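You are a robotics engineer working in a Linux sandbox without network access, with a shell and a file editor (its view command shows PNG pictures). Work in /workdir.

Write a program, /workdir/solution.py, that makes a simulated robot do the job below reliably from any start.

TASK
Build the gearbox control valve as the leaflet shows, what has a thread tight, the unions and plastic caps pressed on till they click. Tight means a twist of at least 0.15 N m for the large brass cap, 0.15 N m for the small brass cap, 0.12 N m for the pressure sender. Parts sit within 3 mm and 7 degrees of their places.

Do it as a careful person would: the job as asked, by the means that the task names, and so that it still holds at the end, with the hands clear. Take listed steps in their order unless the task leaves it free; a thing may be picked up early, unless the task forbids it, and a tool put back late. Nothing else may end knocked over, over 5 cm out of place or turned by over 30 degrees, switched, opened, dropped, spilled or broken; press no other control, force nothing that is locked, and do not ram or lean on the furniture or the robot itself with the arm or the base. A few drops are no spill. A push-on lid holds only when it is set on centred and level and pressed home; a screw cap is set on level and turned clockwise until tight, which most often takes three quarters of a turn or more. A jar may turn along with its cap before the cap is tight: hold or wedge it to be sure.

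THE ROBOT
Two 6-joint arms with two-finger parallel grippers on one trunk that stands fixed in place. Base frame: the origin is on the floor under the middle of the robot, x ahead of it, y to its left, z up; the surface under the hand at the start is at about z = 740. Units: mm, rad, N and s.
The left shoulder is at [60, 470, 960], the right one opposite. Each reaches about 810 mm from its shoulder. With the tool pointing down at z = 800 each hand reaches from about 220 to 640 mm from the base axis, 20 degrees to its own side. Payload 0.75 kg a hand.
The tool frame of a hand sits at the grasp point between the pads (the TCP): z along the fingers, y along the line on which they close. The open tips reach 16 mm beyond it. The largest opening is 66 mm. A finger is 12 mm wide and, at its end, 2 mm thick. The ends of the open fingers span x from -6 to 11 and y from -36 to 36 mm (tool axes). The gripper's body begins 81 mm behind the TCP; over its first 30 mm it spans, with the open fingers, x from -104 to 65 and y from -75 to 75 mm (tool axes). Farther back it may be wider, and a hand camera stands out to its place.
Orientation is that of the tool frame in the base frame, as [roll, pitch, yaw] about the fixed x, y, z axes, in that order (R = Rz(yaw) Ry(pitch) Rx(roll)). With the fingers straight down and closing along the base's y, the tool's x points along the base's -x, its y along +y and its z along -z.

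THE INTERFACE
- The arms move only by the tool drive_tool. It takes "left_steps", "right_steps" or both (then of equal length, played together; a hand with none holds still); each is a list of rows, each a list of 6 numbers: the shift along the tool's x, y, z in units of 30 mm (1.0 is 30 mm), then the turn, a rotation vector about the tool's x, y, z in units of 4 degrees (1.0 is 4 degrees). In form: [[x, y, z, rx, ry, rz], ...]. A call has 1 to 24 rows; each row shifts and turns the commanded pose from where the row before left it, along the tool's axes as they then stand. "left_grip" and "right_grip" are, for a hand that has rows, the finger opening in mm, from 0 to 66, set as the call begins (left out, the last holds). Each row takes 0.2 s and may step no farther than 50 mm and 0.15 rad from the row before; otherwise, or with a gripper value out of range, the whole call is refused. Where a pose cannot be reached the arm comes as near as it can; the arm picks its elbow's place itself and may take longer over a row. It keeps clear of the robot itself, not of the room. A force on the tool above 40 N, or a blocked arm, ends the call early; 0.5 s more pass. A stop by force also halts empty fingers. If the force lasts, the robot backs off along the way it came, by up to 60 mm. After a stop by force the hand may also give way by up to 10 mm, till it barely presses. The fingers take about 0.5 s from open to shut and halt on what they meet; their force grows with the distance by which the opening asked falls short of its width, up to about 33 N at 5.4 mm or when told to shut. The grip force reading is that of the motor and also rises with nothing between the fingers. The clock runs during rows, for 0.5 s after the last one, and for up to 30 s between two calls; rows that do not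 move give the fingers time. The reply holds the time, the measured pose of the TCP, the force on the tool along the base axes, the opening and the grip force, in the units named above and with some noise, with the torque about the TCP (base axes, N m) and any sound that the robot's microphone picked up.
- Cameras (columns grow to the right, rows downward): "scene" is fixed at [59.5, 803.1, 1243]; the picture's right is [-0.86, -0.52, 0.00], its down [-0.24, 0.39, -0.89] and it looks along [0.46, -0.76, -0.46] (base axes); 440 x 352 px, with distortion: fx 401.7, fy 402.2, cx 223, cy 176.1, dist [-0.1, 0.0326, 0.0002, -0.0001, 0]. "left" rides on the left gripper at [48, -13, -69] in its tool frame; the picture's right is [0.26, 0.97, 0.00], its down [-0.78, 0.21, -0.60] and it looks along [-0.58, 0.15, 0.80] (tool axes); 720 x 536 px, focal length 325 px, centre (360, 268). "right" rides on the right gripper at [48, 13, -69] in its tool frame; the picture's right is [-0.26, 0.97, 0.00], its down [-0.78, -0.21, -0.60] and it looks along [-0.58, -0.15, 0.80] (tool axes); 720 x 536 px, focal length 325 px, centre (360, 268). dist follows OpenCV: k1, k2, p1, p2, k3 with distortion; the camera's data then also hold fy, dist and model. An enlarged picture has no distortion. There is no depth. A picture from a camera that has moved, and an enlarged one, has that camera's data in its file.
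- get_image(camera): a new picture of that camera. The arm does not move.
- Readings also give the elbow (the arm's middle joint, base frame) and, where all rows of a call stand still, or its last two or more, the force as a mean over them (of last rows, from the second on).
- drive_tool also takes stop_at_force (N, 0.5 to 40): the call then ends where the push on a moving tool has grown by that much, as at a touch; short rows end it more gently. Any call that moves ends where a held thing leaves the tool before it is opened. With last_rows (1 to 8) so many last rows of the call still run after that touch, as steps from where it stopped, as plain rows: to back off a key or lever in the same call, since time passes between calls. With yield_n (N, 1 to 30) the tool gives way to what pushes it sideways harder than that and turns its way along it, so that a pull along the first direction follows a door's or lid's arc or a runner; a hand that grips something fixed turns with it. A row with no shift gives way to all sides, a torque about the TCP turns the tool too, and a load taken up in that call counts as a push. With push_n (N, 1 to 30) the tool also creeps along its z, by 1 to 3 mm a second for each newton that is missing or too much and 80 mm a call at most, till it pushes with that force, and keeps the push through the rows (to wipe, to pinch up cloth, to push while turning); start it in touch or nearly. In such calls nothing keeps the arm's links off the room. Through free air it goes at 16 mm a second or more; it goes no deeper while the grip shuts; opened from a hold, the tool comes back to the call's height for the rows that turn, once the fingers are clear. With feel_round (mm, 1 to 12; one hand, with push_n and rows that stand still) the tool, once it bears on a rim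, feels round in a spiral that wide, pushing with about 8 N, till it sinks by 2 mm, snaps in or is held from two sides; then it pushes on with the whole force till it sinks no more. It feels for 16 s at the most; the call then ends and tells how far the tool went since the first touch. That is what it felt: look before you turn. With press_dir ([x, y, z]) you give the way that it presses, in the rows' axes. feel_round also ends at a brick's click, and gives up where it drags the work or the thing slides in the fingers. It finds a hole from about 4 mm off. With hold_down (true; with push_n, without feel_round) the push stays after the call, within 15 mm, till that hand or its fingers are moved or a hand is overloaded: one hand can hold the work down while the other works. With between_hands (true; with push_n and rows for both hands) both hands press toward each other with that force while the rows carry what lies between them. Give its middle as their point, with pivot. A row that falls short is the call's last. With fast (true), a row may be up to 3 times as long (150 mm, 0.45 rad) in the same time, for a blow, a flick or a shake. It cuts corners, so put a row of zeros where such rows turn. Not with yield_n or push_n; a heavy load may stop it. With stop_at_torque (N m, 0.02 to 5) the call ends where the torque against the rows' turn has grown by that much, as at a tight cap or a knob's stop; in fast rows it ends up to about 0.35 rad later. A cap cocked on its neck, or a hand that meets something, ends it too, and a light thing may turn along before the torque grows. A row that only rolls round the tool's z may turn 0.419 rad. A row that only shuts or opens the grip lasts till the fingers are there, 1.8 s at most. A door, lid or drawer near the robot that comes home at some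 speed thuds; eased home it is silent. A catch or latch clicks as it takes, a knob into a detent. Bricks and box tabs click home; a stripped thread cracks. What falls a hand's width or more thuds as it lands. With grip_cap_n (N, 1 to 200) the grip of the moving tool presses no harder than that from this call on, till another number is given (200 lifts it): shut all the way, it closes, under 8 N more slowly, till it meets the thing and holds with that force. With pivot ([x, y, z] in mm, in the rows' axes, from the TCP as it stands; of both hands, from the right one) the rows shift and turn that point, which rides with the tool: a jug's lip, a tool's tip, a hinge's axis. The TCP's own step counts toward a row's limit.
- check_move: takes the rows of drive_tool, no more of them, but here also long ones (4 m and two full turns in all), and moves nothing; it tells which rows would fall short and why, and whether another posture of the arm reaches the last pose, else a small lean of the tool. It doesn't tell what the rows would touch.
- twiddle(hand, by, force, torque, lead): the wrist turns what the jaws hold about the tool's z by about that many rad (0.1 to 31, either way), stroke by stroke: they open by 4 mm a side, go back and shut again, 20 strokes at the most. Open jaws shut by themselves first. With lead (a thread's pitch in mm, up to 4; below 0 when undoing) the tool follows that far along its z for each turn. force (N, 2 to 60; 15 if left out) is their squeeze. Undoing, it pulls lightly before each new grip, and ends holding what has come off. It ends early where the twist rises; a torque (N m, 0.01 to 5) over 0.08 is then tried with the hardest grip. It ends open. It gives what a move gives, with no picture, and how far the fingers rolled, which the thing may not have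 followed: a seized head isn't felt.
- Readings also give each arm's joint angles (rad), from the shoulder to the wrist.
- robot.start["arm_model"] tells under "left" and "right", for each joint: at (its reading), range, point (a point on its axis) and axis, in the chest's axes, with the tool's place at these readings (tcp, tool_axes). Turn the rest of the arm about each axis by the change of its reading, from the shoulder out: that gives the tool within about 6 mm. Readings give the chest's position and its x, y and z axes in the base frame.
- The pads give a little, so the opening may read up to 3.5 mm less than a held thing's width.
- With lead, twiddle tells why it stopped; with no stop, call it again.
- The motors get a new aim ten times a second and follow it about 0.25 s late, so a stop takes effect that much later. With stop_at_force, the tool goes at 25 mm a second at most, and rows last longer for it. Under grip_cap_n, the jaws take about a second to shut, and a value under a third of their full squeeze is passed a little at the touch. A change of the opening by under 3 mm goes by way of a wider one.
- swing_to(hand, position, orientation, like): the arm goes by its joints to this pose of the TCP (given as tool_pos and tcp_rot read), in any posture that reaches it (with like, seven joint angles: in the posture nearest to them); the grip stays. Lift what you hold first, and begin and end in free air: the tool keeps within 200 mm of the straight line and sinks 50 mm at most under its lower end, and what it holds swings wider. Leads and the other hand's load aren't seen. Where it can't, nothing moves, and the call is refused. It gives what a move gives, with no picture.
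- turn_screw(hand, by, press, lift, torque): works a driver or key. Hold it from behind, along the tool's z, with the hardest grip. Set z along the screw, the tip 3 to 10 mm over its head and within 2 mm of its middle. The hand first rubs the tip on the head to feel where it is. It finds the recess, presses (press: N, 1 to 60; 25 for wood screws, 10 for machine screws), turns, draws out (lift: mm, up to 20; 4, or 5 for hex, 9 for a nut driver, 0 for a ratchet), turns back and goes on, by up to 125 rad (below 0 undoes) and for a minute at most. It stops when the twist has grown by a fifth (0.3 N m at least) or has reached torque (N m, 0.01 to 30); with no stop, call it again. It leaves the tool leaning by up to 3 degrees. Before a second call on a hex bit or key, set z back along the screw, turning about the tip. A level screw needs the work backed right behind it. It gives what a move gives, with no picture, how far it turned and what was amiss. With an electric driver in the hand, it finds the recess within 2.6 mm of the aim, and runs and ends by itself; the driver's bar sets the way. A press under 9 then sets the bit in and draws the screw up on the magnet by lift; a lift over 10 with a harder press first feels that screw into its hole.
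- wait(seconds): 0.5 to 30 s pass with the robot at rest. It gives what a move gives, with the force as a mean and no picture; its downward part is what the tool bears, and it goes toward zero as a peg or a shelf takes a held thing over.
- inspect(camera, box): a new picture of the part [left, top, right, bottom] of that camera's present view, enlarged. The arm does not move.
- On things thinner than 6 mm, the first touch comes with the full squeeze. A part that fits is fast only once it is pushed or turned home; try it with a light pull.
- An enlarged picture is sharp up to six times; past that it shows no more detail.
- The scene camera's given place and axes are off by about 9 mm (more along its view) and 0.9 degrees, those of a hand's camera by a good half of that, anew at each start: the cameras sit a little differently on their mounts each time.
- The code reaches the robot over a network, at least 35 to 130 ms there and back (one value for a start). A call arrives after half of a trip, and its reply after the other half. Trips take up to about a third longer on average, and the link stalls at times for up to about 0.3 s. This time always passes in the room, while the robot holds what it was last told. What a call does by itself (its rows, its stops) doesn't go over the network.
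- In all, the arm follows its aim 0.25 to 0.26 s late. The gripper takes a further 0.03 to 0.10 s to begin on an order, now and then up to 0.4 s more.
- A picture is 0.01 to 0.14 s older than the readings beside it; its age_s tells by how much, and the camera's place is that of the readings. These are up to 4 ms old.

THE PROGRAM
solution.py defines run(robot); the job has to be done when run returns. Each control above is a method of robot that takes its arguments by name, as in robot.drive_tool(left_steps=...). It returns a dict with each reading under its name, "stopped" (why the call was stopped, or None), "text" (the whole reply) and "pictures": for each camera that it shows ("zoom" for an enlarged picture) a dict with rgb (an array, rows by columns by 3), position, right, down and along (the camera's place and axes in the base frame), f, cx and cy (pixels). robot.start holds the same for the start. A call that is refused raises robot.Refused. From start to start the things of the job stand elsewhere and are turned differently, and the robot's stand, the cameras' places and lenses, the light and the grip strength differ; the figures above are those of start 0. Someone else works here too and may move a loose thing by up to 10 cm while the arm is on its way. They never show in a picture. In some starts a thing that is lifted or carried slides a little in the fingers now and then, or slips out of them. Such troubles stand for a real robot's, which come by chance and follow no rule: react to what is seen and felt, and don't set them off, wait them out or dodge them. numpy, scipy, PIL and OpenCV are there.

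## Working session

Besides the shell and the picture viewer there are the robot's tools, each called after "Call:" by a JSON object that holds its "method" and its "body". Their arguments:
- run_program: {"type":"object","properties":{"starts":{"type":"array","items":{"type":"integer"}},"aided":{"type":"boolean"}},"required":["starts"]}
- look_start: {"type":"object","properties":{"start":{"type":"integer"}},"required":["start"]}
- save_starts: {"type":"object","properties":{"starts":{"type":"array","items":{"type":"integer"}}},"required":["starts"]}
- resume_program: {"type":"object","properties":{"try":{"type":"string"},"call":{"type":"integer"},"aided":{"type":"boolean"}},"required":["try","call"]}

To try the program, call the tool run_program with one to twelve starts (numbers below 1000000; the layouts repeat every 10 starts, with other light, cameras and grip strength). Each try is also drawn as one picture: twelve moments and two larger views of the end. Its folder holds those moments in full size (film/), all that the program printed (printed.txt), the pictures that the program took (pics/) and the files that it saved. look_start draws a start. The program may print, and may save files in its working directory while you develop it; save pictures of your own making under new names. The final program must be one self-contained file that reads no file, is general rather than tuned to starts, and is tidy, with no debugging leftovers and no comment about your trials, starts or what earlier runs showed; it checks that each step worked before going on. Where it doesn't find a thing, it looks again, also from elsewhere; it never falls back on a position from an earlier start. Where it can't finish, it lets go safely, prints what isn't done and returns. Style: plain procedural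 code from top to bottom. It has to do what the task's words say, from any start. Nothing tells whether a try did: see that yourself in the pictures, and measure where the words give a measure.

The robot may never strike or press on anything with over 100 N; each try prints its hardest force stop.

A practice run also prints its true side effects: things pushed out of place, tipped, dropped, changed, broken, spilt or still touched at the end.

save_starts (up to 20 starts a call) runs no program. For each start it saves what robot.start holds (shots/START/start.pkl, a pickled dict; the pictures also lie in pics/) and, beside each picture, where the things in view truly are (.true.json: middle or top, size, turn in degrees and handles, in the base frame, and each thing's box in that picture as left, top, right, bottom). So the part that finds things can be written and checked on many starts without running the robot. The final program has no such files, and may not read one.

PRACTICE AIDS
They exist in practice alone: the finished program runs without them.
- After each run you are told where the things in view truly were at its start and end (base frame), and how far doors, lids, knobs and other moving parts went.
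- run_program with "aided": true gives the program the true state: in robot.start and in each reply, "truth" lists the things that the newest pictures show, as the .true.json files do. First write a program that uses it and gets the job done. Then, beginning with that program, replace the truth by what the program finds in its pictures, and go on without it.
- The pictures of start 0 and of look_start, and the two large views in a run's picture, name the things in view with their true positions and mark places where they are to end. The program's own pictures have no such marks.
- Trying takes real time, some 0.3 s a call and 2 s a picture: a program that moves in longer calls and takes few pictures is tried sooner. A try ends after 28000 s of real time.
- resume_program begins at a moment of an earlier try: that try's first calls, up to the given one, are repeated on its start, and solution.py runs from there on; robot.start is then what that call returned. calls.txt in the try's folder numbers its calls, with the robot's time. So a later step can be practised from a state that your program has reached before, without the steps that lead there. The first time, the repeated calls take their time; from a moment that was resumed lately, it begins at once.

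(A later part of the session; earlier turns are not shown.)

```bash
cd /workdir && cat build.sh && wc -l src/*.py dev/devlib.py dev/e13.py && cat src/0*.py src/10_arm.py
```

```text
#!/bin/bash
# build.sh [experiment]   (lines ending in #DEV are dropped from the final program)
cd /workdir
if [ -z "$1" ]; then cat src/*.py | grep -v '#DEV$' > solution.py; else cat src/[1-8]*.py dev/devlib.py dev/$1.py > solution.py; fi
python3 -m py_compile solution.py && wc -l solution.py
python3 dev/chk.py
  341 src/10_arm.py
  363 src/20_see.py
   71 src/30_survey.py
  102 src/40_parts.py
  160 src/50_handle.py
  232 src/60_mount.py
   75 dev/devlib.py
   43 dev/e13.py
 1387 total
"""Builds the gearbox control valve.

Units are mm, rad and N, except where a name says degrees. Poses are (position, rotation matrix) in the
base frame. The joint readings are off by some degrees, so both arms first calibrate themselves on the
valve block, the two boards and their own fingertips; all later poses are true ones.
"""
import cv2
import numpy as np
from scipy.optimize import least_squares
from scipy.spatial.transform import Rotation

HANDS = ("left", "right")
UP = np.array([0.0, 0.0, 1.0])
TABLE_Z = 740.0


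class Trouble(Exception):
    """A step did not work."""


# ---------------------------------------------------------------- arm geometry

SHOULDER = {"left": np.array([60.0, 470.0, 960.0]), "right": np.array([60.0, -470.0, 960.0])}
UPPER_ARM, FOREARM, HAND_LENGTH = np.array([59.55, 0.0, 300.0]), 300.0, 199.8
JOINT_SIGN = {"left": np.array([-1, 1, 1, -1, 1, -1]), "right": np.ones(6)}
JOINT_STIFFNESS = np.array([43, 265, 227, 10.4, 37, 10.4])  # N m per rad
FULL_REACH = 582.0
ARM = {}
SOUNDS = []


def rot_z(angle):
    c, s = np.cos(angle), np.sin(angle)
    return np.array([[c, -s, 0], [s, c, 0], [0, 0, 1.0]])


def rot_y(angle):
    c, s = np.cos(angle), np.sin(angle)
    return np.array([[c, 0, s], [0, 1.0, 0], [-s, 0, c]])


def rot(vector):
    return cv2.Rodrigues(np.asarray(vector, float))[0]


def rot_vector(R):
    return Rotation.from_matrix(R).as_rotvec()


def raised(pose, height):
    return pose[0] + height * UP, pose[1]


def leaning(yaw, lean):
    """Fingers down, but leaning so that they point away along yaw (both in degrees)."""
    return rot_z(np.radians(yaw)) @ rot_y(-np.radians(lean)) @ np.diag([-1.0, 1.0, -1.0])


def bearing(hand, point):
    """Direction from the shoulder to a point, in degrees."""
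    return np.degrees(np.arctan2(point[1] - SHOULDER[hand][1], point[0] - SHOULDER[hand][0]))


def forward(hand, q):
    upper = rot_z(q[0]) @ rot_y(q[1])
    fore = upper @ rot_y(q[2])
    R = fore @ rot_z(q[3]) @ rot_y(q[4]) @ rot_z(q[5])
    return SHOULDER[hand] + upper @ UPPER_ARM + fore[:, 2] * FOREARM + R[:, 2] * HAND_LENGTH, R


def jacobian(hand, q):
    upper = rot_z(q[0]) @ rot_y(q[1])
    fore = upper @ rot_y(q[2])
    rolled = fore @ rot_z(q[3])
    along = (rolled @ rot_y(q[4]))[:, 2]
    wrist = along * HAND_LENGTH
    elbow = wrist + fore[:, 2] * FOREARM
    shoulder = elbow + upper @ UPPER_ARM
    axes = np.array([UP, upper[:, 1], upper[:, 1], fore[:, 2], rolled[:, 1], along])
    return np.vstack([np.cross(axes, [shoulder, shoulder, elbow, wrist, wrist, wrist]).T, axes.T])


def stretch(hand, p, R):
    """Distance from the shoulder to the wrist."""
    return np.linalg.norm(p - R[:, 2] * HAND_LENGTH - SHOULDER[hand])


def inverse(hand, p, R):
    wrist = p - R[:, 2] * HAND_LENGTH - SHOULDER[hand]
    upper, kink = np.linalg.norm(UPPER_ARM), np.arctan2(UPPER_ARM[0], UPPER_ARM[2])
    bend = np.arccos(np.clip((wrist @ wrist - upper**2 - FOREARM**2) / (2 * upper * FOREARM), -1, 0.993))
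    base = np.arctan2(wrist[1], wrist[0])
    lift = np.arctan2(np.hypot(wrist[0], wrist[1]), wrist[2]) - kink
    lift -= np.arctan2(FOREARM * np.sin(bend), upper + FOREARM * np.cos(bend))
    M = (rot_z(base) @ rot_y(lift + bend + kink)).T @ R
    return np.array([base, lift, bend + kink, np.arctan2(M[1, 2], M[0, 2]), np.arccos(np.clip(M[2, 2], -1, 1)),
                     np.arctan2(M[2, 1], -M[2, 0])])


def gravity_load(q):
    """Rough torque of the arm's own weight on each joint, in N m."""
    upper, fore = q[1] + 0.196, q[1] + q[2]
    outward = np.sin(fore) * np.cos(q[4]) + np.cos(fore) * np.sin(q[4]) * np.cos(q[3])
    pitch = np.cos(fore) * np.sin(q[4]) + np.sin(fore) * np.cos(q[4]) * np.cos(q[3])
    elbow = 3.7 * np.sin(fore) + 0.8 * outward
    return np.array([0, 6.0 * np.sin(upper) + elbow, elbow, -0.8 * np.sin(fore) * np.sin(q[4]) * np.sin(q[3]), 0.8 * pitch, 0])


def true_joints(q, errors):
    """errors: 6 joint offsets, 6 sags per N m, then the camera mount's turn and shift."""
    return q + errors[:6] + errors[6:12] * gravity_load(q)


def true_pose(hand, q=None):
    return forward(hand, true_joints(ARM[hand]["q"] if q is None else q, ARM[hand]["errors"]))


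def joints_for(hand, p, R):
    """The joint readings at which the tool truly has this pose."""
    wanted = q = inverse(hand, p, R)
    for _ in range(3):
        q = q + wanted - true_joints(q, ARM[hand]["errors"])
    return q


def refined_joints(hand, q, pose, trust):
    """Joint angles near q that agree with a read pose, which has more digits."""
    p, R = forward(hand, q)
    weight = np.array([16, 16, 16, 1500, 1500, 1500])
    miss = np.r_[pose[0] - p, rot_vector(pose[1] @ R.T)] * weight
    A = np.vstack([jacobian(hand, q) * weight[:, None], np.eye(6) * trust])
    return q + np.linalg.lstsq(A, np.r_[miss, np.zeros(6)], rcond=None)[0]


def note_readings(reply):
    for hand in HANDS:
        q = np.array(reply[hand + "_joint angles"])[[0, 1, 3, 4, 5, 6]] * JOINT_SIGN[hand]
        pose = np.array(reply[hand + "_tool_pos"]), Rotation.from_euler("xyz", reply[hand + "_tcp_rot"]).as_matrix()
        ARM[hand].update(q=refined_joints(hand, q, pose, 2500), width=reply[hand + "_width"])
    if reply.get("heard"):
        SOUNDS.append(str(reply["heard"]))


def clicks():
    """How many catches have been heard to take, less those heard to come loose again."""
    return sum(sound.count("snap") + sound.count("click") - sound.count("pop") for sound in SOUNDS)


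def awkwardness(hand, p, R):
    """Above 0 where the arm is overstretched or its wrist nearly straight or twisted far round."""
    q = inverse(hand, p, R)
    return max((stretch(hand, p, R) - FULL_REACH) / 50, 0.33 - q[4], abs(q[3]) - 2.0, abs(q[5]) - 2.7)


# ---------------------------------------------------------------- moving

def begin_arms(start):
    for hand in HANDS:
        p, R = forward(hand, np.array(start["arm_model"][hand]["at"])[[0, 1, 3, 4, 5, 6]] * JOINT_SIGN[hand])
        picture = start["pictures"][hand]
        ARM[hand] = {"errors": np.zeros(18), "command": (p, R), "heading": np.zeros(6), "held": None,
                     "mount": (R.T @ (picture["position"] - p), R.T @ camera_axes(picture))}
    note_readings(start)


def joint_lag(q, heading):
    """Friction keeps each joint behind its command, by an amount that depends on the way it is going."""
    load = gravity_load(q)[1]
    lag = -heading * np.array([2.5, 0, 5.5, 1.5, 2.5, 2.5])
    lag[1] = np.interp(heading[1], [-1, 1], [4.2 * load - 2, 1.5 * load - 19])
    return lag / 1000


def drive(robot, hand, rows, grip=None, **options):
    if grip is not None:
        options[hand + "_grip"] = float(np.clip(grip, 0, 66))
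    for first in range(0, len(rows), 24):
        reply = robot.drive_tool(**{hand + "_steps": rows[first:first + 24]}, **options)
        note_readings(reply)
        if reply["stopped"]:
            break
    if reply["stopped"]:
        ARM[hand]["command"] = forward(hand, ARM[hand]["q"])
    ARM[hand]["force"], ARM[hand]["torque"] = np.array(reply[hand + "_wrist_force"]), np.array(reply[hand + "_wrist_torque"])
    return reply


def send(robot, hand, commands, rest=1, **options):
    """Drives through a list of commanded poses."""
    p, R = ARM[hand]["command"]
    rows = []
    for p_next, R_next in commands:
        turn = rot_vector(R.T @ R_next)
        parts = int(max(np.linalg.norm(p_next - p) / 48, np.linalg.norm(turn) / 0.14)) + 1
        shift = (p_next - p) / parts
        for _ in range(parts):
            rows.append((R.T @ shift / 30).tolist() + (np.degrees(turn) / parts / 4).tolist())
            R = R @ rot(turn / parts)
        p = p_next
    ARM[hand]["command"] = p, R
    return drive(robot, hand, rows + [[0.0] * 6] * rest, **options)


def point_jacobian(hand, q, point):
    q = true_joints(q, ARM[hand]["errors"])
    J = jacobian(hand, q)
    J[:3] += np.cross(J[3:].T, forward(hand, q)[1] @ point).T
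    return J


def follow(robot, hand, path, press=None, **options):
    """Moves through a list of joint readings. press is (point of the tool, downward force) for a move in contact.
    In free air, what is missed at the end corrects the next move."""
    arm = ARM[hand]
    last, commands = arm["q"].copy(), []
    for q in path:
        moves = np.abs(q - last) > np.array([0.5, 1.5, 2, 3, 3, 3]) / 1000
        arm["heading"] = np.where(moves, np.sign(q - last), arm["heading"])
        last[moves] = q[moves]
        beyond = 0 if press is None else -press[1] * point_jacobian(hand, q, press[0])[2] / 1000 / JOINT_STIFFNESS
        commands.append(forward(hand, q - joint_lag(q, arm["heading"]) + beyond))
    reply = send(robot, hand, commands, **options)
    if press is None:
        if reply["stopped"]:
            raise Trouble(f"the {hand} arm was stopped: {reply['stopped']}")
        (p, R), (p_meant, R_meant) = forward(hand, arm["q"]), forward(hand, path[-1])
        arm["command"] = arm["command"][0] + 0.7 * (p - p_meant), rot(0.6 * rot_vector(R @ R_meant.T)) @ arm["command"][1]
    return reply


def line(hand, start, end, step=20.0):
    turn = rot_vector(start[1].T @ end[1])
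    count = int(max(np.linalg.norm(end[0] - start[0]) / step, np.linalg.norm(turn) / 0.09)) + 1
    return [joints_for(hand, start[0] + (end[0] - start[0]) * k / count, start[1] @ rot(turn * k / count)) for k in range(1, count + 1)]


def move(robot, hand, pose, step=20.0, **options):
    """A straight line to a true pose."""
    return follow(robot, hand, line(hand, true_pose(hand), pose, step), **options)


def travel(robot, hand, pose, height=0.0, **options):
    """A long way to a true pose: up to a height, across by turning the joints evenly, and down."""
    start = true_pose(hand)
    first, last = [(np.r_[p[:2], max(p[2], height)], R) for p, R in (start, pose)]
    path = line(hand, start, first) if first[0][2] > start[0][2] + 3 else [ARM[hand]["q"]]
    q_first, q_last = path[-1], joints_for(hand, *last)
    count = int(max(np.linalg.norm(last[0] - first[0]) / 36, np.abs(q_last - q_first).max() / 0.11)) + 2
    for share in np.linspace(0, 1, count + 1)[1:]:
        p, R = true_pose(hand, q_first + (q_last - q_first) * share)
        path.append(joints_for(hand, np.r_[p[:2], max(p[2], min(first[0][2], last[0][2]))], R))
    if last[0][2] > pose[0][2]:
        path += line(hand, last, pose)
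    return follow(robot, hand, path, **options)


def place_of(hand, point):
    p, R = true_pose(hand)
    return p + R @ point


def arm_axes(hand, point):
    """Columns: away from the shoulder, across the arm, up."""
    return rot_z(np.radians(bearing(hand, point)))


def steer(robot, hand, point, goal, step, slope=0.0):
    """One step of a point of the tool up or down, toward a line that rises from a goal and leans outward by slope.
    The step is a pure shift, since every small turn of the tool upsets its place by a millimetre."""
    arm, axes = ARM[hand], arm_axes(hand, goal)
    out, across, height = axes.T @ (place_of(hand, point) - goal)
    sideways = -0.6 * across
    if abs(across) > 0.4 and np.sign(sideways) != arm["heading"][0]:
        arm["heading"][0] = np.sign(sideways)
        sideways += 1.4 * np.sign(sideways)
    outward = slope * step - (0.5 if slope else 0.15) * (out - slope * height)
    p, R = arm["command"]
    rows = 1 + int(abs(step) / 3)
    send(robot, hand, [(p + axes @ [outward, sideways, step] * k / rows, R) for k in range(1, rows + 1)], rest=0)


def lower(robot, hand, point, goal, slope=0.0, beyond=0.0):
    """Lets a point of the tool down to a goal, or a little beyond it, in small steps. False if it comes to bear first."""
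    behind = 0.0
    for _ in range(int((place_of(hand, point)[2] - goal[2]) / 2) + 8):
        height = place_of(hand, point)[2] - goal[2] + beyond
        if height < 0.5:
            return True
        step = min(2.2, height + 0.6)
        steer(robot, hand, point, goal, -step, slope)
        behind = 0.7 * behind + step - (height - (place_of(hand, point)[2] - goal[2] + beyond))
        trace('lower', arm_axes(hand, goal).T @ (place_of(hand, point) - goal), ARM[hand]['force'][2], round(behind, 1), lags(hand)) #DEV
        if behind > 2.5 and ARM[hand]["force"][2] > 3.5:
            break
    return False


def lift(robot, hand, point, height):
    """Draws a point of the tool straight up in small steps. False if it is held back."""
    start = place_of(hand, point)
    bear(robot, hand, point, raised(true_pose(hand), 3), -0.1)
    for _ in range(int(height / 4) + 6):
        trace('lift', arm_axes(hand, start).T @ (place_of(hand, point) - start), ARM[hand]['force'][2]) #DEV
        if place_of(hand, point)[2] > start[2] + height:
            return True
        if ARM[hand]["force"][2] < -12:
            break
        steer(robot, hand, point, start, 4.0)
    return False


def bear(robot, hand, point, pose, force, **options):
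    """In contact, heads for a pose close by and presses down with a point of the tool.
    The elbow keeps still, as the friction would upset the force; the wrist makes up for it."""
    arm = ARM[hand]
    J, weight = point_jacobian(hand, arm["q"], point), np.array([1, 1, 1, 60, 60, 60])
    miss = np.r_[pose[0] + pose[1] @ point - place_of(hand, point), rot_vector(pose[1] @ true_pose(hand)[1].T)]
    change = np.linalg.lstsq(J * weight[:, None] * [1, 1, 0, 1, 1, 1], miss * weight, rcond=None)[0]
    arm["heading"] = np.array([0, np.sign(force), 0, 0, 0, 0.0])
    q = arm["q"] + change - joint_lag(arm["q"], arm["heading"]) - force * J[2] / 1000 / JOINT_STIFFNESS
    return send(robot, hand, [forward(hand, q)], **options)


def sink(robot, hand, point, pose, force):
    """Presses the tool down toward a pose with no more than about that force, or till something clicks.
    Returns the height that is left."""
    push, resting, fallen, goal, heard = 0.1, 0, 0.0, pose[0] + pose[1] @ point, clicks()
    height = place_of(hand, point)[2] - goal[2]
    for _ in range(30):
        if height < 0.7 or resting == 2 or clicks() > heard:
            break
        if fallen > 1.5 and height > 7:
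            follow(robot, hand, [joints_for(hand, *raised(pose, height - 5))], press=(point, push))
        else:
            bear(robot, hand, point, raised(pose, max(height - 2.5, 0)), push)
        fallen = height - (place_of(hand, point)[2] - goal[2])
        height -= fallen
        trace('sink', arm_axes(hand, goal).T @ (place_of(hand, point) - goal), 'push %.1f' % push, ARM[hand]['force'][2], lags(hand), np.degrees(rot_vector(true_pose(hand)[1] @ pose[1].T))) #DEV
        resting = resting + 1 if fallen < 0.3 and push >= force else 0
        push = np.clip(push + (1 + push / 4 if fallen < 1 else min(3 - fallen, 0) / 2), 0.1, force)
    return heightcat: 'src/0*.py': No such file or directory
```

```bash
cd /workdir && cat src/20_see.py src/40_parts.py
```

```text
# ---------------------------------------------------------------- fitting edge models to pictures
# An edge model is (points, tangents, polarity). Polarity +1 means that the picture is brighter to the
# right of the tangent, -1 darker, 0 either.

def camera_axes(picture):
    u, _, v = np.linalg.svd(np.array([picture["right"], picture["down"], picture["along"]]).T)
    return u @ v


def camera_mount(hand, errors=None):
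    errors = ARM[hand]["errors"] if errors is None else errors
    p, R = ARM[hand]["mount"]
    return p + errors[15:18], rot(errors[12:15]) @ R


def camera_pose(view, errors=None):
    errors = ARM[view["hand"]]["errors"] if errors is None else errors
    return compose(forward(view["hand"], true_joints(view["q"], errors)), camera_mount(view["hand"], errors))


def compose(outer, inner):
    return outer[0] + outer[1] @ inner[0], outer[1] @ inner[1]


def relative(frame, pose):
    return frame[1].T @ (pose[0] - frame[0]), frame[1].T @ pose[1]


def make_view(hand, picture):
    mount_p, mount_R = ARM[hand]["mount"]
    R = camera_axes(picture) @ mount_R.T
    rgb = picture["rgb"].astype(np.float32)
    return {"hand": hand, "q": refined_joints(hand, ARM[hand]["q"], (picture["position"] - R @ mount_p, R), 200), "width": ARM[hand]["width"],
            "f": picture["f"], "centre": np.array([picture["cx"], picture["cy"]]) - 0.5, "rgb": rgb,
            "smooth": cv2.GaussianBlur(rgb, (0, 0), 0.8)}


def look(robot, hand):
    view = make_view(hand, robot.get_image(camera=hand)["pictures"][hand])
    view["hidden"] = finger_mask(view)
    return view


def project(view, pose, points):
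    """Pixels and depths of a thing's points; pose is the thing's pose in the camera's frame."""
    seen = points @ pose[1].T + pose[0]
    depth = np.maximum(seen[:, 2], 1.0)
    return seen[:, :2] / depth[:, None] * view["f"] + view["centre"], depth


def segment(a, b, count, polarity=0):
    a, b = np.array(a, float), np.array(b, float)
    points = a + np.outer((np.arange(count) + 0.5) / count, b - a)
    return points, np.tile((b - a) / np.linalg.norm(b - a), (count, 1)), np.full(count, polarity)


def circle(centre, radius, count, polarity=0):
    a = np.arange(count) * 2 * np.pi / count
    return centre + radius * np.c_[np.cos(a), np.sin(a), 0 * a], np.c_[-np.sin(a), np.cos(a), 0 * a], np.full(count, polarity)


def joined(edges):
    return tuple(np.concatenate(column) for column in zip(*edges))


def some(edges, keep):
    return tuple(column[keep] for column in edges)


def outline(view, pose, edges):
    """The edges that fall in the free part of the picture, with their pixels and normals there."""
    pixels, depth = project(view, pose, edges[0])
    height, width = view["rgb"].shape[:2]
    keep = (depth > 15) & (pixels > 4).all(1) & (pixels < [width - 5, height - 5]).all(1)
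    if "hidden" in view:
        keep[keep] = ~view["hidden"][pixels[keep, 1].astype(int), pixels[keep, 0].astype(int)]
    edges, pixels = some(edges, keep), pixels[keep]
    tangent = project(view, pose, edges[0] + 0.1 * edges[1])[0] - pixels
    tangent /= np.linalg.norm(tangent, axis=1)[:, None] + 1e-12
    return edges, pixels, np.c_[-tangent[:, 1], tangent[:, 0]]


def sample(image, pixels):
    pixels = pixels.astype(np.float32)
    return cv2.remap(image, pixels[..., 0], pixels[..., 1], cv2.INTER_LINEAR, borderMode=cv2.BORDER_REPLICATE)


def nearest_edges(view, pixels, normals, polarity, reach):
    """Distance along each normal to the best edge within reach, and that edge's strength."""
    steps = np.arange(-reach - 1, reach + 1.01, 0.5)
    line = pixels[:, None] + normals[:, None] * steps[None, :, None]
    aside = np.c_[-normals[:, 1], normals[:, 0]][:, None]
    profile = sum(sample(view["smooth"], line + aside * k) for k in (-1, 0, 1)) / 3
    slope, steps = profile[:, 2:] - profile[:, :-2], steps[1:-1]
    strength = np.where(polarity[:, None] == 0, np.sqrt((slope**2).mean(2) + 3 * slope.var(2)), slope.mean(2) * polarity[:, None])
    middle = strength[:, 1:-1]
    peak = (middle >= strength[:, 2:]) & (middle > strength[:, :-2])
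    merit = peak * np.sqrt(np.maximum(middle, 0)) * np.exp(-0.5 * (steps[1:-1] / (0.8 * reach))**2)
    best, row = merit.argmax(1) + 1, np.arange(len(pixels))
    a, b, c = strength[row, best - 1], strength[row, best], strength[row, best + 1]
    return steps[best] + np.clip(0.25 * (a - c) / np.minimum(a - 2 * b + c, -1e-6), -0.5, 0.5), b * (merit.max(1) > 0)


def nudged(pose, change):
    """A pose shifted and turned in its own axes."""
    return pose[0] + pose[1] @ change[:3], pose[1] @ rot(change[3:])


def difference(pose, other):
    p, R = relative(pose, other)
    return np.r_[p, rot_vector(R)]


def fit_edges(shots, pose, doubt, reaches, expected=None):
    """Fits a thing's pose. shots are (view, camera pose, edge model as a function of the camera's place in the
    thing's frame); doubt is how far the six pose values may lie from the expected ones, in the thing's axes.
    Returns the pose, the share and the number of edge points that agree, and their information matrix."""
    expected = pose if expected is None else expected
    stiffness = np.diag(1 / np.array(doubt, float)**2)
    share, count, information = 0.0, 0, np.zeros((6, 6))
    for reach in reaches:
        matches, total = [], 0
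        for view, camera, model in shots:
            edges, pixels, normals = outline(view, relative(camera, pose), model(relative(pose, camera)[0]))
            total += len(pixels)
            if len(pixels):
                distance, strength = nearest_edges(view, pixels, normals, edges[2], reach)
                good = strength > 2.0
                matches.append((view, camera, edges[0][good], (pixels + normals * distance[:, None])[good], normals[good]))
        if sum(len(match[2]) for match in matches) < 8:
            return pose, 0.0, 0, np.zeros((6, 6))
        for _ in range(4):
            misses, slopes = [], []
            for view, camera, points, found, normals in matches:
                p, R = relative(camera, pose)
                pixels, depth = project(view, (p, R), points)
                pull = np.c_[normals * view["f"], -((pixels - view["centre"]) * normals).sum(1)] / depth[:, None] @ R
                misses.append(((found - pixels) * normals).sum(1))
                slopes.append(np.c_[pull, np.cross(points, pull)])
            miss, slope = np.concatenate(misses), np.vstack(slopes)
            weight = 1 / (1 + (miss / max(0.4, reach / 4))**2) / max(1.0, reach / 3)**2
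            information = slope.T @ (slope * weight[:, None])
            pull = slope.T @ (miss * weight) + stiffness @ difference(pose, expected)
            pose = nudged(pose, np.linalg.solve(information + stiffness, pull))
        count = int((np.abs(miss) < 0.9).sum())
        share = count / total
    return pose, share, count, information


def edge_scores(view, pose, edges, shifts):
    """How well the edges match the picture for each shift of the thing (in its own axes), from 0 to 1."""
    if "slopes" not in view:
        light = cv2.GaussianBlur(np.sqrt(view["rgb"] + 4), (0, 0), 1.3)
        across, down = cv2.Sobel(light, -1, 1, 0), cv2.Sobel(light, -1, 0, 1)
        view["slopes"] = np.dstack([(across**2).sum(2), (down**2).sum(2), (across * down).sum(2), 1 - view["hidden"]]).astype(np.float32)
    pixels = project(view, pose, edges[0])[0]
    tangent = project(view, pose, edges[0] + 0.1 * edges[1])[0] - pixels
    u, v = (tangent / (np.linalg.norm(tangent, axis=1)[:, None] + 1e-12)).T
    pixels = project(view, pose, (edges[0] + shifts[:, None]).reshape(-1, 3))[0].reshape(len(shifts), -1, 2)
    xx, yy, xy, free = sample(view["slopes"], np.clip(pixels, -9, 9999)).transpose(2, 0, 1)
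    free = free * ((pixels > 2) & (pixels < np.array(view["rgb"].shape[1::-1]) - 3)).all(2)
    crosswise, lengthwise = xx * v**2 + yy * u**2 - 2 * xy * u * v, xx * u**2 + yy * v**2 + 2 * xy * u * v
    match = np.maximum(crosswise - 4 * lengthwise, 0) / (crosswise + lengthwise + 1.5)
    return (match * free).sum(1) / (free.sum(1) + 0.15 * len(u))


def best_shifts(scores, shifts, apart, count):
    chosen = []
    for _ in range(count):
        chosen.append(shifts[scores.argmax()])
        scores = np.where(np.linalg.norm(shifts - chosen[-1], axis=1) < apart, -1, scores)
    return chosen


# ---------------------------------------------------------------- the fingers as the camera sees them

def finger_edges(width, eye):
    edges = []
    for side in (-1, 1):
        near, far, back, outer, outer_end = [
            (x, side * (width / 2 + y), z)
            for x, y, z in ((8.55, -0.04, 16), (-1.6, -0.04, 16), (-18.96, 4.84, -32.85), (8.14, 1.91, 16), (15.05, 16.88, -17.85))]
        edges.append(segment(outer, outer_end, 25, -side))
        if width / 2 - side * eye[1] > 6:
            edges += [segment(far, back, 25, side), some(segment(near, far, 10, side), slice(1, -1))]
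    return joined(edges)


def finger_mask(view):
    """The pixels that the fingers cover, and a little more."""
    mask = np.zeros(view["rgb"].shape[:2], np.uint8)
    tool = relative(camera_mount(view["hand"]), (np.zeros(3), np.eye(3)))
    tip = [(8.55, 0, 16), (-1.6, 0, 16), (8.14, 1.9, 16), (-30, 8, -64), (21, 30, -48), (20, 4, -40)]
    knuckle = [(20, 1, -40), (27, 3, -48), (27, 40, -48), (22, 60, -60), (25, 1, -66), (-30, 8, -64), (-30, 60, -64)]
    for side in (-1, 1):
        for corners in (tip, knuckle):
            points = np.array([(x, side * (view["width"] / 2 + y), z) for x, y, z in corners])
            pixels = np.clip(project(view, tool, points)[0], -20000, 20000)
            cv2.fillConvexPoly(mask, cv2.convexHull(pixels.astype(np.int32)), 1)
    margin = 2 * int(3 * view["f"] / 325) + 1
    return cv2.dilate(mask, np.ones((margin, margin), np.uint8)) > 0


def fit_fingers(views):
    """The tool's pose in the camera's frame, from pictures of the fingers at different openings."""
    nominal = relative(ARM[views[0]["hand"]]["mount"], (np.zeros(3), np.eye(3)))
    shifts = np.mgrid[-16:17:2, -14:15:1, -16:17:2].reshape(3, -1).T
    score = np.zeros(len(shifts))
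    for view in views:
        light = cv2.GaussianBlur(np.log(view["rgb"].mean(2) + 10), (0, 0), 2.5)
        gradient = np.dstack([cv2.Sobel(light, -1, 1, 0), cv2.Sobel(light, -1, 0, 1)])
        edges, _, normals = outline(view, nominal, finger_edges(view["width"], ARM[view["hand"]]["mount"][0]))
        pixels = project(view, nominal, (edges[0] + shifts[:, None]).reshape(-1, 3))[0].reshape(len(shifts), -1, 2)
        score += (sample(gradient, pixels) * normals * edges[2][:, None]).sum((1, 2))
    origin = (np.zeros(3), np.eye(3))
    shots = [(view, origin, lambda eye, width=view["width"]: finger_edges(width, eye)) for view in views]
    guess = nudged(nominal, np.r_[shifts[score.argmax()], 0, 0, 0])
    return fit_edges(shots, guess, [8, 8, 8, 0.01, 0.01, 0.01], (10, 6, 3, 2), nominal)


# ---------------------------------------------------------------- the block and the boards
# Their frames lie on their top faces, with x along the block's front to its right end and y to the rear.

BLOCK_HEIGHT, BOARD_HEIGHT = 55.0, 18.0
PORTS = {  # x, y, height of the rim, radius of the bore
    "spool": (-70, -12, 0, 11.2), "in": (0, -25, 0, 8.75), "out": (52, -25, 0, 6.15), "sender": (76, 22, 0, 7.15),
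    "large": (-26, 22, 8, 10.2), "small": (28, 23, 8, 7.2)}
BOARD_SIZE = {"left board": (100.0, 100.0), "right board": (100.0, 100.0)}
FIXTURE_HEIGHT = {"block": BLOCK_HEIGHT, "left board": BOARD_HEIGHT, "right board": BOARD_HEIGHT}
FIXTURES = {}  # x, y, z, yaw of each
SIGHTINGS = []


def fixture_pose(name, values=None):
    values = FIXTURES[name] if values is None else values
    return values[:3], rot_z(values[3])


def block_edges(eye):
    edges = [circle(np.array([x, y, z]), radius, 28, 1) for x, y, z, radius in PORTS.values()]
    edges += [segment((-50, -45, 0), (90, -45, 0), 30), segment((95, -40, 0), (95, 40, 0), 20),
              segment((90, 45, 0), (-90, 45, 0), 36), segment((-95, 40, 0), (-95, -20, 0), 16)]
    if eye[1] < -65:
        label = [(-23.9, -45, -31.5), (76, -45, -31.5), (76, -45, -11.85), (-23.9, -45, -11.85)]
        edges += [segment(label[k], label[(k + 1) % 4], 5 if k % 2 else 14, 1) for k in range(4)]
    return joined(edges)


def board_edges(name, eye):
    x, y = BOARD_SIZE[name]
    corners = [(-x, -y, 0), (x, -y, 0), (x, y, 0), (-x, y, 0)]
    return joined([some(segment(corners[k], corners[(k + 1) % 4], 50), slice(3, -3)) for k in range(4)])


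def fixture_model(name):
    return block_edges if name == "block" else lambda eye: board_edges(name, eye)


def from_above(view, image, height, corner, size, cell):
    """A picture resampled on a level grid (rows along x), and where that is in plain view."""
    x, y = np.meshgrid(corner[0] + cell * np.arange(size[0]), corner[1] + cell * np.arange(size[1]), indexing="ij")
    world = relative(camera_pose(view), (np.zeros(3), np.eye(3)))
    pixels, depth = project(view, world, np.c_[x.ravel(), y.ravel(), np.full(x.size, height)])
    pixels = np.clip(pixels, -50, 2000).reshape(*x.shape, 2)
    seen = (depth.reshape(x.shape) > 20) & (pixels > 2).all(2) & (pixels < np.array(image.shape[1::-1]) - 3).all(2)
    return sample(image, pixels), seen & (sample(view["hidden"].astype(np.float32), pixels) < 0.5)


def tint(view):
    """Logarithms of red and blue against green, relative to the table's colour."""
    light = np.log(view["smooth"] + 4) - np.log(ARM[view["hand"]]["table colour"] + 4)
    return light[..., 0] - light[..., 1], light[..., 2] - light[..., 1]


def fixture_guesses(view, name):
    """The likeliest places of a board (a wooden square) or of the block (six dark holes) in a picture."""
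    cell, half = 2.0, 66
    corner, size = (250, -550 if name == "right board" else -200), (260, 420)
    height = TABLE_Z + FIXTURE_HEIGHT[name]
    red, blue = tint(view)
    if name == "block":
        light = np.log(view["rgb"].mean(2) + 4)
        top, seen = from_above(view, light, height, corner, size, cell)
        grey = from_above(view, ((red > 0.08) & (red < 0.45) & (blue > -0.1)).astype(np.float32), height, corner, size, cell)[0]
        pits = cv2.morphologyEx(cv2.GaussianBlur(top, (0, 0), 1.2), cv2.MORPH_BLACKHAT, np.ones((15, 15), np.uint8))
        evidence = cv2.dilate(np.minimum(cv2.GaussianBlur(pits, (0, 0), 1.5), 0.6) * seen, np.ones((3, 3), np.uint8))
        evidence *= cv2.blur(grey, (15, 15))
    else:
        wood, seen = from_above(view, ((red > 0.3) & (red < 0.85) & (blue < -0.1)).astype(np.float32), height, corner, size, cell)
        evidence = (2 * wood - 1) * seen
    x, y = np.mgrid[-half:half + 1, -half:half + 1] * cell
    guesses = []
    for yaw in np.radians(np.arange(-150, -29, 4) if name == "block" else np.arange(-134, -45, 4)):
        along, across = np.cos(yaw) * x + np.sin(yaw) * y, np.cos(yaw) * y - np.sin(yaw) * x
        for scale in (0.92, 1.0, 1.08):
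            if name == "block":
                shape = sum(np.hypot(along - scale * px, across - scale * py) < 3 for px, py, _, _ in PORTS.values())
                shape = shape / shape.sum() - 1.0 * (inside := (np.abs(along) < 90) & (np.abs(across) < 40)) / inside.sum()
            else:
                out = np.maximum(np.abs(along) - scale * BOARD_SIZE[name][0], np.abs(across) - scale * BOARD_SIZE[name][1])
                shape = 1.0 * (out < 0) - 2.0 * ((out > 0) & (out < 16))
            score = cv2.filter2D(evidence.astype(np.float32), -1, shape.astype(np.float32), borderType=cv2.BORDER_CONSTANT)
            if name != "block":
                side = corner[1] + cell * np.arange(size[1]) > 100
                score[:, side != (name == "left board")] = -1e9
            i, j = np.unravel_index(score.argmax(), score.shape)
            eye = camera_pose(view)[0]
            place = eye + (np.array([corner[0] + cell * i, corner[1] + cell * j, height]) - eye) / scale
            guesses.append((score[i, j], (place, rot_z(yaw))))
    return [pose for _, pose in sorted(guesses, key=lambda guess: -guess[0])[:8]]


def sight_fixture(view, name, loose=False):
    """Fits the block or a board in a picture and keeps the result for the calibration. True if it was found."""
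    camera = camera_pose(view)
    shots = [(view, camera, fixture_model(name))]
    if loose or name not in FIXTURES:
        fits = [fit_edges(shots, guess, [20, 20, 20, 0.1, 0.1, 0.1], (14, 10, 6, 3, 2)) for guess in fixture_guesses(view, name)]
    else:
        fits = [fit_edges(shots, fixture_pose(name), [4, 4, 4, 0.03, 0.03, 0.03], reaches) for reaches in ((10, 6, 3, 2), (4, 2, 2))]
    pose, share, count, information = max(fits, key=lambda fit: fit[2])
    if share < 0.6 or count < (110 if name == "block" else 80):
        return False
    if name not in FIXTURES:
        FIXTURES[name] = np.r_[pose[0][:2], TABLE_Z + FIXTURE_HEIGHT[name], np.arctan2(pose[1][1, 0], pose[1][0, 0])]
    SIGHTINGS.append({"hand": view["hand"], "q": view["q"], "name": name, "pose": relative(camera, pose),
                      "weight": weight_of(information, [0.15, 0.15, 0.15, 0.002, 0.002, 0.001])})
    return True


def weight_of(information, floor):
    """The matrix that turns a pose difference into residuals, trusting no value to less than its floor."""
    covariance = np.linalg.inv(information + 1e-6 * np.eye(6)) + np.diag(np.square(floor))
    return np.linalg.cholesky(np.linalg.inv(covariance)).T


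def calibrate():
    """Solves for the errors of both arms and the places of the fixtures from all sightings so far."""
    names = list(FIXTURES)
    usual = np.r_[np.zeros(6), 0, 0, 0.0003, 0.0045, 0.002, 0, np.zeros(6)]
    spread = np.r_[0.03, 0.02, 0.02, 0.06, 0.03, 0.06, 1e-5, 0.0003, 0.0006, 0.003, 0.003, 1e-5, [0.008] * 3, [8] * 3]

    def residuals(x):
        errors = dict(zip(HANDS, x[:36].reshape(2, 18)))
        places = dict(zip(names, x[36:].reshape(-1, 4)))
        out = [(errors[hand] - usual) / spread for hand in HANDS]
        out += [[(places[name][2] - TABLE_Z - FIXTURE_HEIGHT[name]) / 0.3] for name in names]
        for hand in HANDS:
            tool, weight = ARM[hand]["fingers"]
            out.append(weight @ difference(tool, relative(camera_mount(hand, errors[hand]), (np.zeros(3), np.eye(3)))))
        for seen in SIGHTINGS:
            predicted = relative(camera_pose(seen, errors[seen["hand"]]), fixture_pose(seen["name"], places[seen["name"]]))
            miss = seen["weight"] @ difference(seen["pose"], predicted)
            out.append(miss / (1 + miss @ miss / 25)**0.25)
        return np.concatenate(out)

    x = np.concatenate([ARM[hand]["errors"] for hand in HANDS] + [FIXTURES[name] for name in names])
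    x = least_squares(residuals, x, x_scale="jac", max_nfev=12).x
    for k, hand in enumerate(HANDS):
        ARM[hand]["errors"] = x[18 * k:18 * k + 18]
    FIXTURES.update(zip(names, x[36:].reshape(-1, 4)))


# ---------------------------------------------------------------- the parts
# A part's frame has its origin in the middle of its foot and z along its axis. A profile lists (radius, height)
# from the foot up and on to the bore, if the top is open; a hexagon is (width across flats, from, to).

PARTS = {
    "piston": {"grip": (17, 20), "slot": ("left board", 66, 66, 0),
               "profile": [(10, 0.6), (10, 5), (10, 6.8), (10, 15.4), (10, 17), (10, 21), (9, 22)]},
    "ball": {"grip": (9.5, 14), "slot": ("left board", 66, -66, 7), "profile": [(7, 0), (7, 14)]},
    "yellow spring": {"grip": (27, 19), "slot": ("left board", 0, 0, -14), "profile": [(9.5, 0), (9.5, 34), (7.6, 34)]},
    "green spring": {"grip": (27, 14), "slot": ("left board", 66, 0, -14), "profile": [(7, 0), (7, 34), (5.2, 34)]},
    "large brass cap": {"grip": (14, 32), "slot": ("right board", -66, 66, 0), "period": 60, "hexagon": (32, 0, 20), "profile": [(15, 20), (15, 24), (14.2, 25)]},
    "small brass cap": {"grip": (14, 25), "slot": ("right board", 0, 66, 0), "period": 60, "hexagon": (25, 0, 20), "profile": [(11.5, 20), (11.5, 24), (10.8, 25)]},
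    "pressure sender": {"grip": (27, 20), "slot": ("right board", 66, 66, -8), "hexagon": (22, 8, 16),
                        "profile": [(7, 0), (7, 8), (10, 16), (10, 31), (9.2, 32)]},
    "strainer": {"grip": (23, 17), "slot": ("left board", 0, -66, 0),
                 "profile": [(8.5, 0), (8.5, 3), (8.1, 3), (8.1, 25.5), (8.5, 25.5), (8.5, 29), (5, 29)]},
    "inlet union": {"grip": (28, 14), "slot": ("right board", -66, 0, -10),
                    "profile": [(8.5, 0), (8.5, 10), (12.5, 10), (12.5, 18), (7, 18.5), (7, 32.5), (5, 34)]},
    "outlet union": {"grip": (28, 10), "slot": ("right board", 0, 0, -10),
                     "profile": [(6, 0), (6, 10), (10, 10), (10, 18), (5, 18.5), (5, 32.5), (3, 34)]},
    "yellow dust cap": {"grip": (15.5, 22), "slot": ("right board", -66, -66, 0), "profile": [(9.5, 0), (9.5, 14), (11, 14), (11, 17)]},
    "blue dust cap": {"grip": (15.5, 18), "slot": ("right board", 0, -66, 0), "profile": [(7.5, 0), (7.5, 14), (9, 14), (9, 17)]},
    "spool": {"grip": (50, 14), "slot": ("left board", -66, 66, -14),
              "profile": [(11, 0), (11, 31), (15, 31), (15, 36), (7, 36.8), (7, 61)]},
    "lever": {"grip": (10, 28), "slot": ("left board", -66, 0, 0), "profile": [(14, 0), (14, 12), (7.3, 12)]},
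    "black cap": {"grip": (11, 22), "slot": ("left board", 0, 66, 0), "profile": [(11, 0), (11, 15), (10, 17)]}}


def inside_part(part, points):
    """Whether points lie well within the part, its bore taken as filled."""
    radii, heights = np.array(part["profile"], float).T
    radius, z = np.hypot(points[..., 0], points[..., 1]), points[..., 2]
    limit = np.interp(z, heights + 1e-3 * np.arange(len(heights)), radii)
    inside = (z > heights[0] + 0.1) & (z < heights[-1] - 0.1) & (radius < limit - 0.2)
    if "hexagon" in part:
        flats, low, high = part["hexagon"]
        angle = np.arctan2(points[..., 1], points[..., 0]) % (np.pi / 3) - np.pi / 6
        inside |= (z > low + 0.1) & (z < high - 0.1) & (radius * np.cos(angle) < flats / 2 - 0.8)
    return inside


def part_edges(name, eye, above=-1.0):
    """The part's rims and outlines that an eye can see, leaving out what lies lower on it than above."""
    part = PARTS[name]
    if name == "ball":
        sight = eye - 7 * UP
        distance = np.linalg.norm(sight)
        points, tangents, polarity = circle(UP * 49 / distance, 7 * np.sqrt(1 - 49 / distance**2), 48)
        turn = rot_z(np.arctan2(sight[1], sight[0])) @ rot_y(np.arccos(sight[2] / distance))
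        return points @ turn.T + 7 * UP, tangents @ turn.T, polarity
    edges = [circle(z * UP, radius, int(4 * radius) + 8) for radius, z in part["profile"]]
    azimuth, distance = np.arctan2(eye[1], eye[0]), max(np.hypot(eye[0], eye[1]), 1e-6)
    for (radius, low), (upper_radius, high) in zip(part["profile"], part["profile"][1:]):
        if radius == upper_radius and high - low > 2 and distance > radius:
            for side in (-1, 1):
                out = rot_z(azimuth + side * np.arccos(radius / distance))[:, 0] * radius
                edges.append(segment(out + low * UP, out + high * UP, int(high - low)))
    if "hexagon" in part:
        flats, low, high = part["hexagon"]
        corners = [rot_z(k * np.pi / 3)[:, 0] * flats / np.sqrt(3) for k in range(7)]
        for corner, following in zip(corners, corners[1:]):
            edges += [segment(corner + z * UP, following + z * UP, 10) for z in (low, high - 0.5)]
            edges.append(segment(corner * 0.99 + (low + 1) * UP, corner * 0.99 + (high - 1) * UP, int(high - low)))
    if name == "lever":
        edges += [segment((x, -14, LEVER_ARM[2]), (x, -LEVER_ARM[1], LEVER_ARM[2]), 30) for x in (-LEVER_ARM[0], LEVER_ARM[0])]
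    edges = joined(edges)
    edges = some(edges, edges[0][:, 2] >= above)
    sight = eye - edges[0]
    sight /= np.linalg.norm(sight, axis=1)[:, None]
    rays = edges[0][:, None] + sight[:, None] * np.r_[0.8:8:0.8, 8:60:2.0][:, None]
    return some(edges, ~inside_part(part, rays).any(1))


LEVER_ARM = (8.0, 68.0, 6.0)  # half its width, its length from the hub's axis, the height of its top


def part_height(name):
    return PARTS[name]["profile"][-1][1]


def slot_pose(name):
    board, *place = PARTS[name]["slot"]
    return compose(fixture_pose(board), (np.array(place, float), np.eye(3)))


def covered(view, things):
    """A copy of a view in which what lies behind these parts, given as (name, pose), is left out."""
    mask = np.zeros(view["hidden"].shape, np.uint8)
    for name, pose in things:
        part = PARTS[name]
        rings = sorted(part["profile"] + [(part["hexagon"][0] * 0.58, z) for z in part["hexagon"][1:]] if "hexagon" in part else part["profile"],
                       key=lambda ring: ring[1])
        solids = [np.vstack([circle(z * UP, radius + 1, 16)[0] for radius, z in pair]) for pair in zip(rings, rings[1:])]
        if name == "lever":
            solids.append(np.array([(x, y, z) for x in (-9, 9) for y in (0, -LEVER_ARM[1]) for z in (0, LEVER_ARM[2])]))
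        for points in solids:
            pixels, depth = project(view, relative(camera_pose(view), pose), points)
            if depth.min() > 5:
                cv2.fillConvexPoly(mask, cv2.convexHull(pixels.astype(np.int32)), 1)
    return {key: view[key] for key in view if key != "slopes"} | {"hidden": view["hidden"] | (mask > 0)}
```

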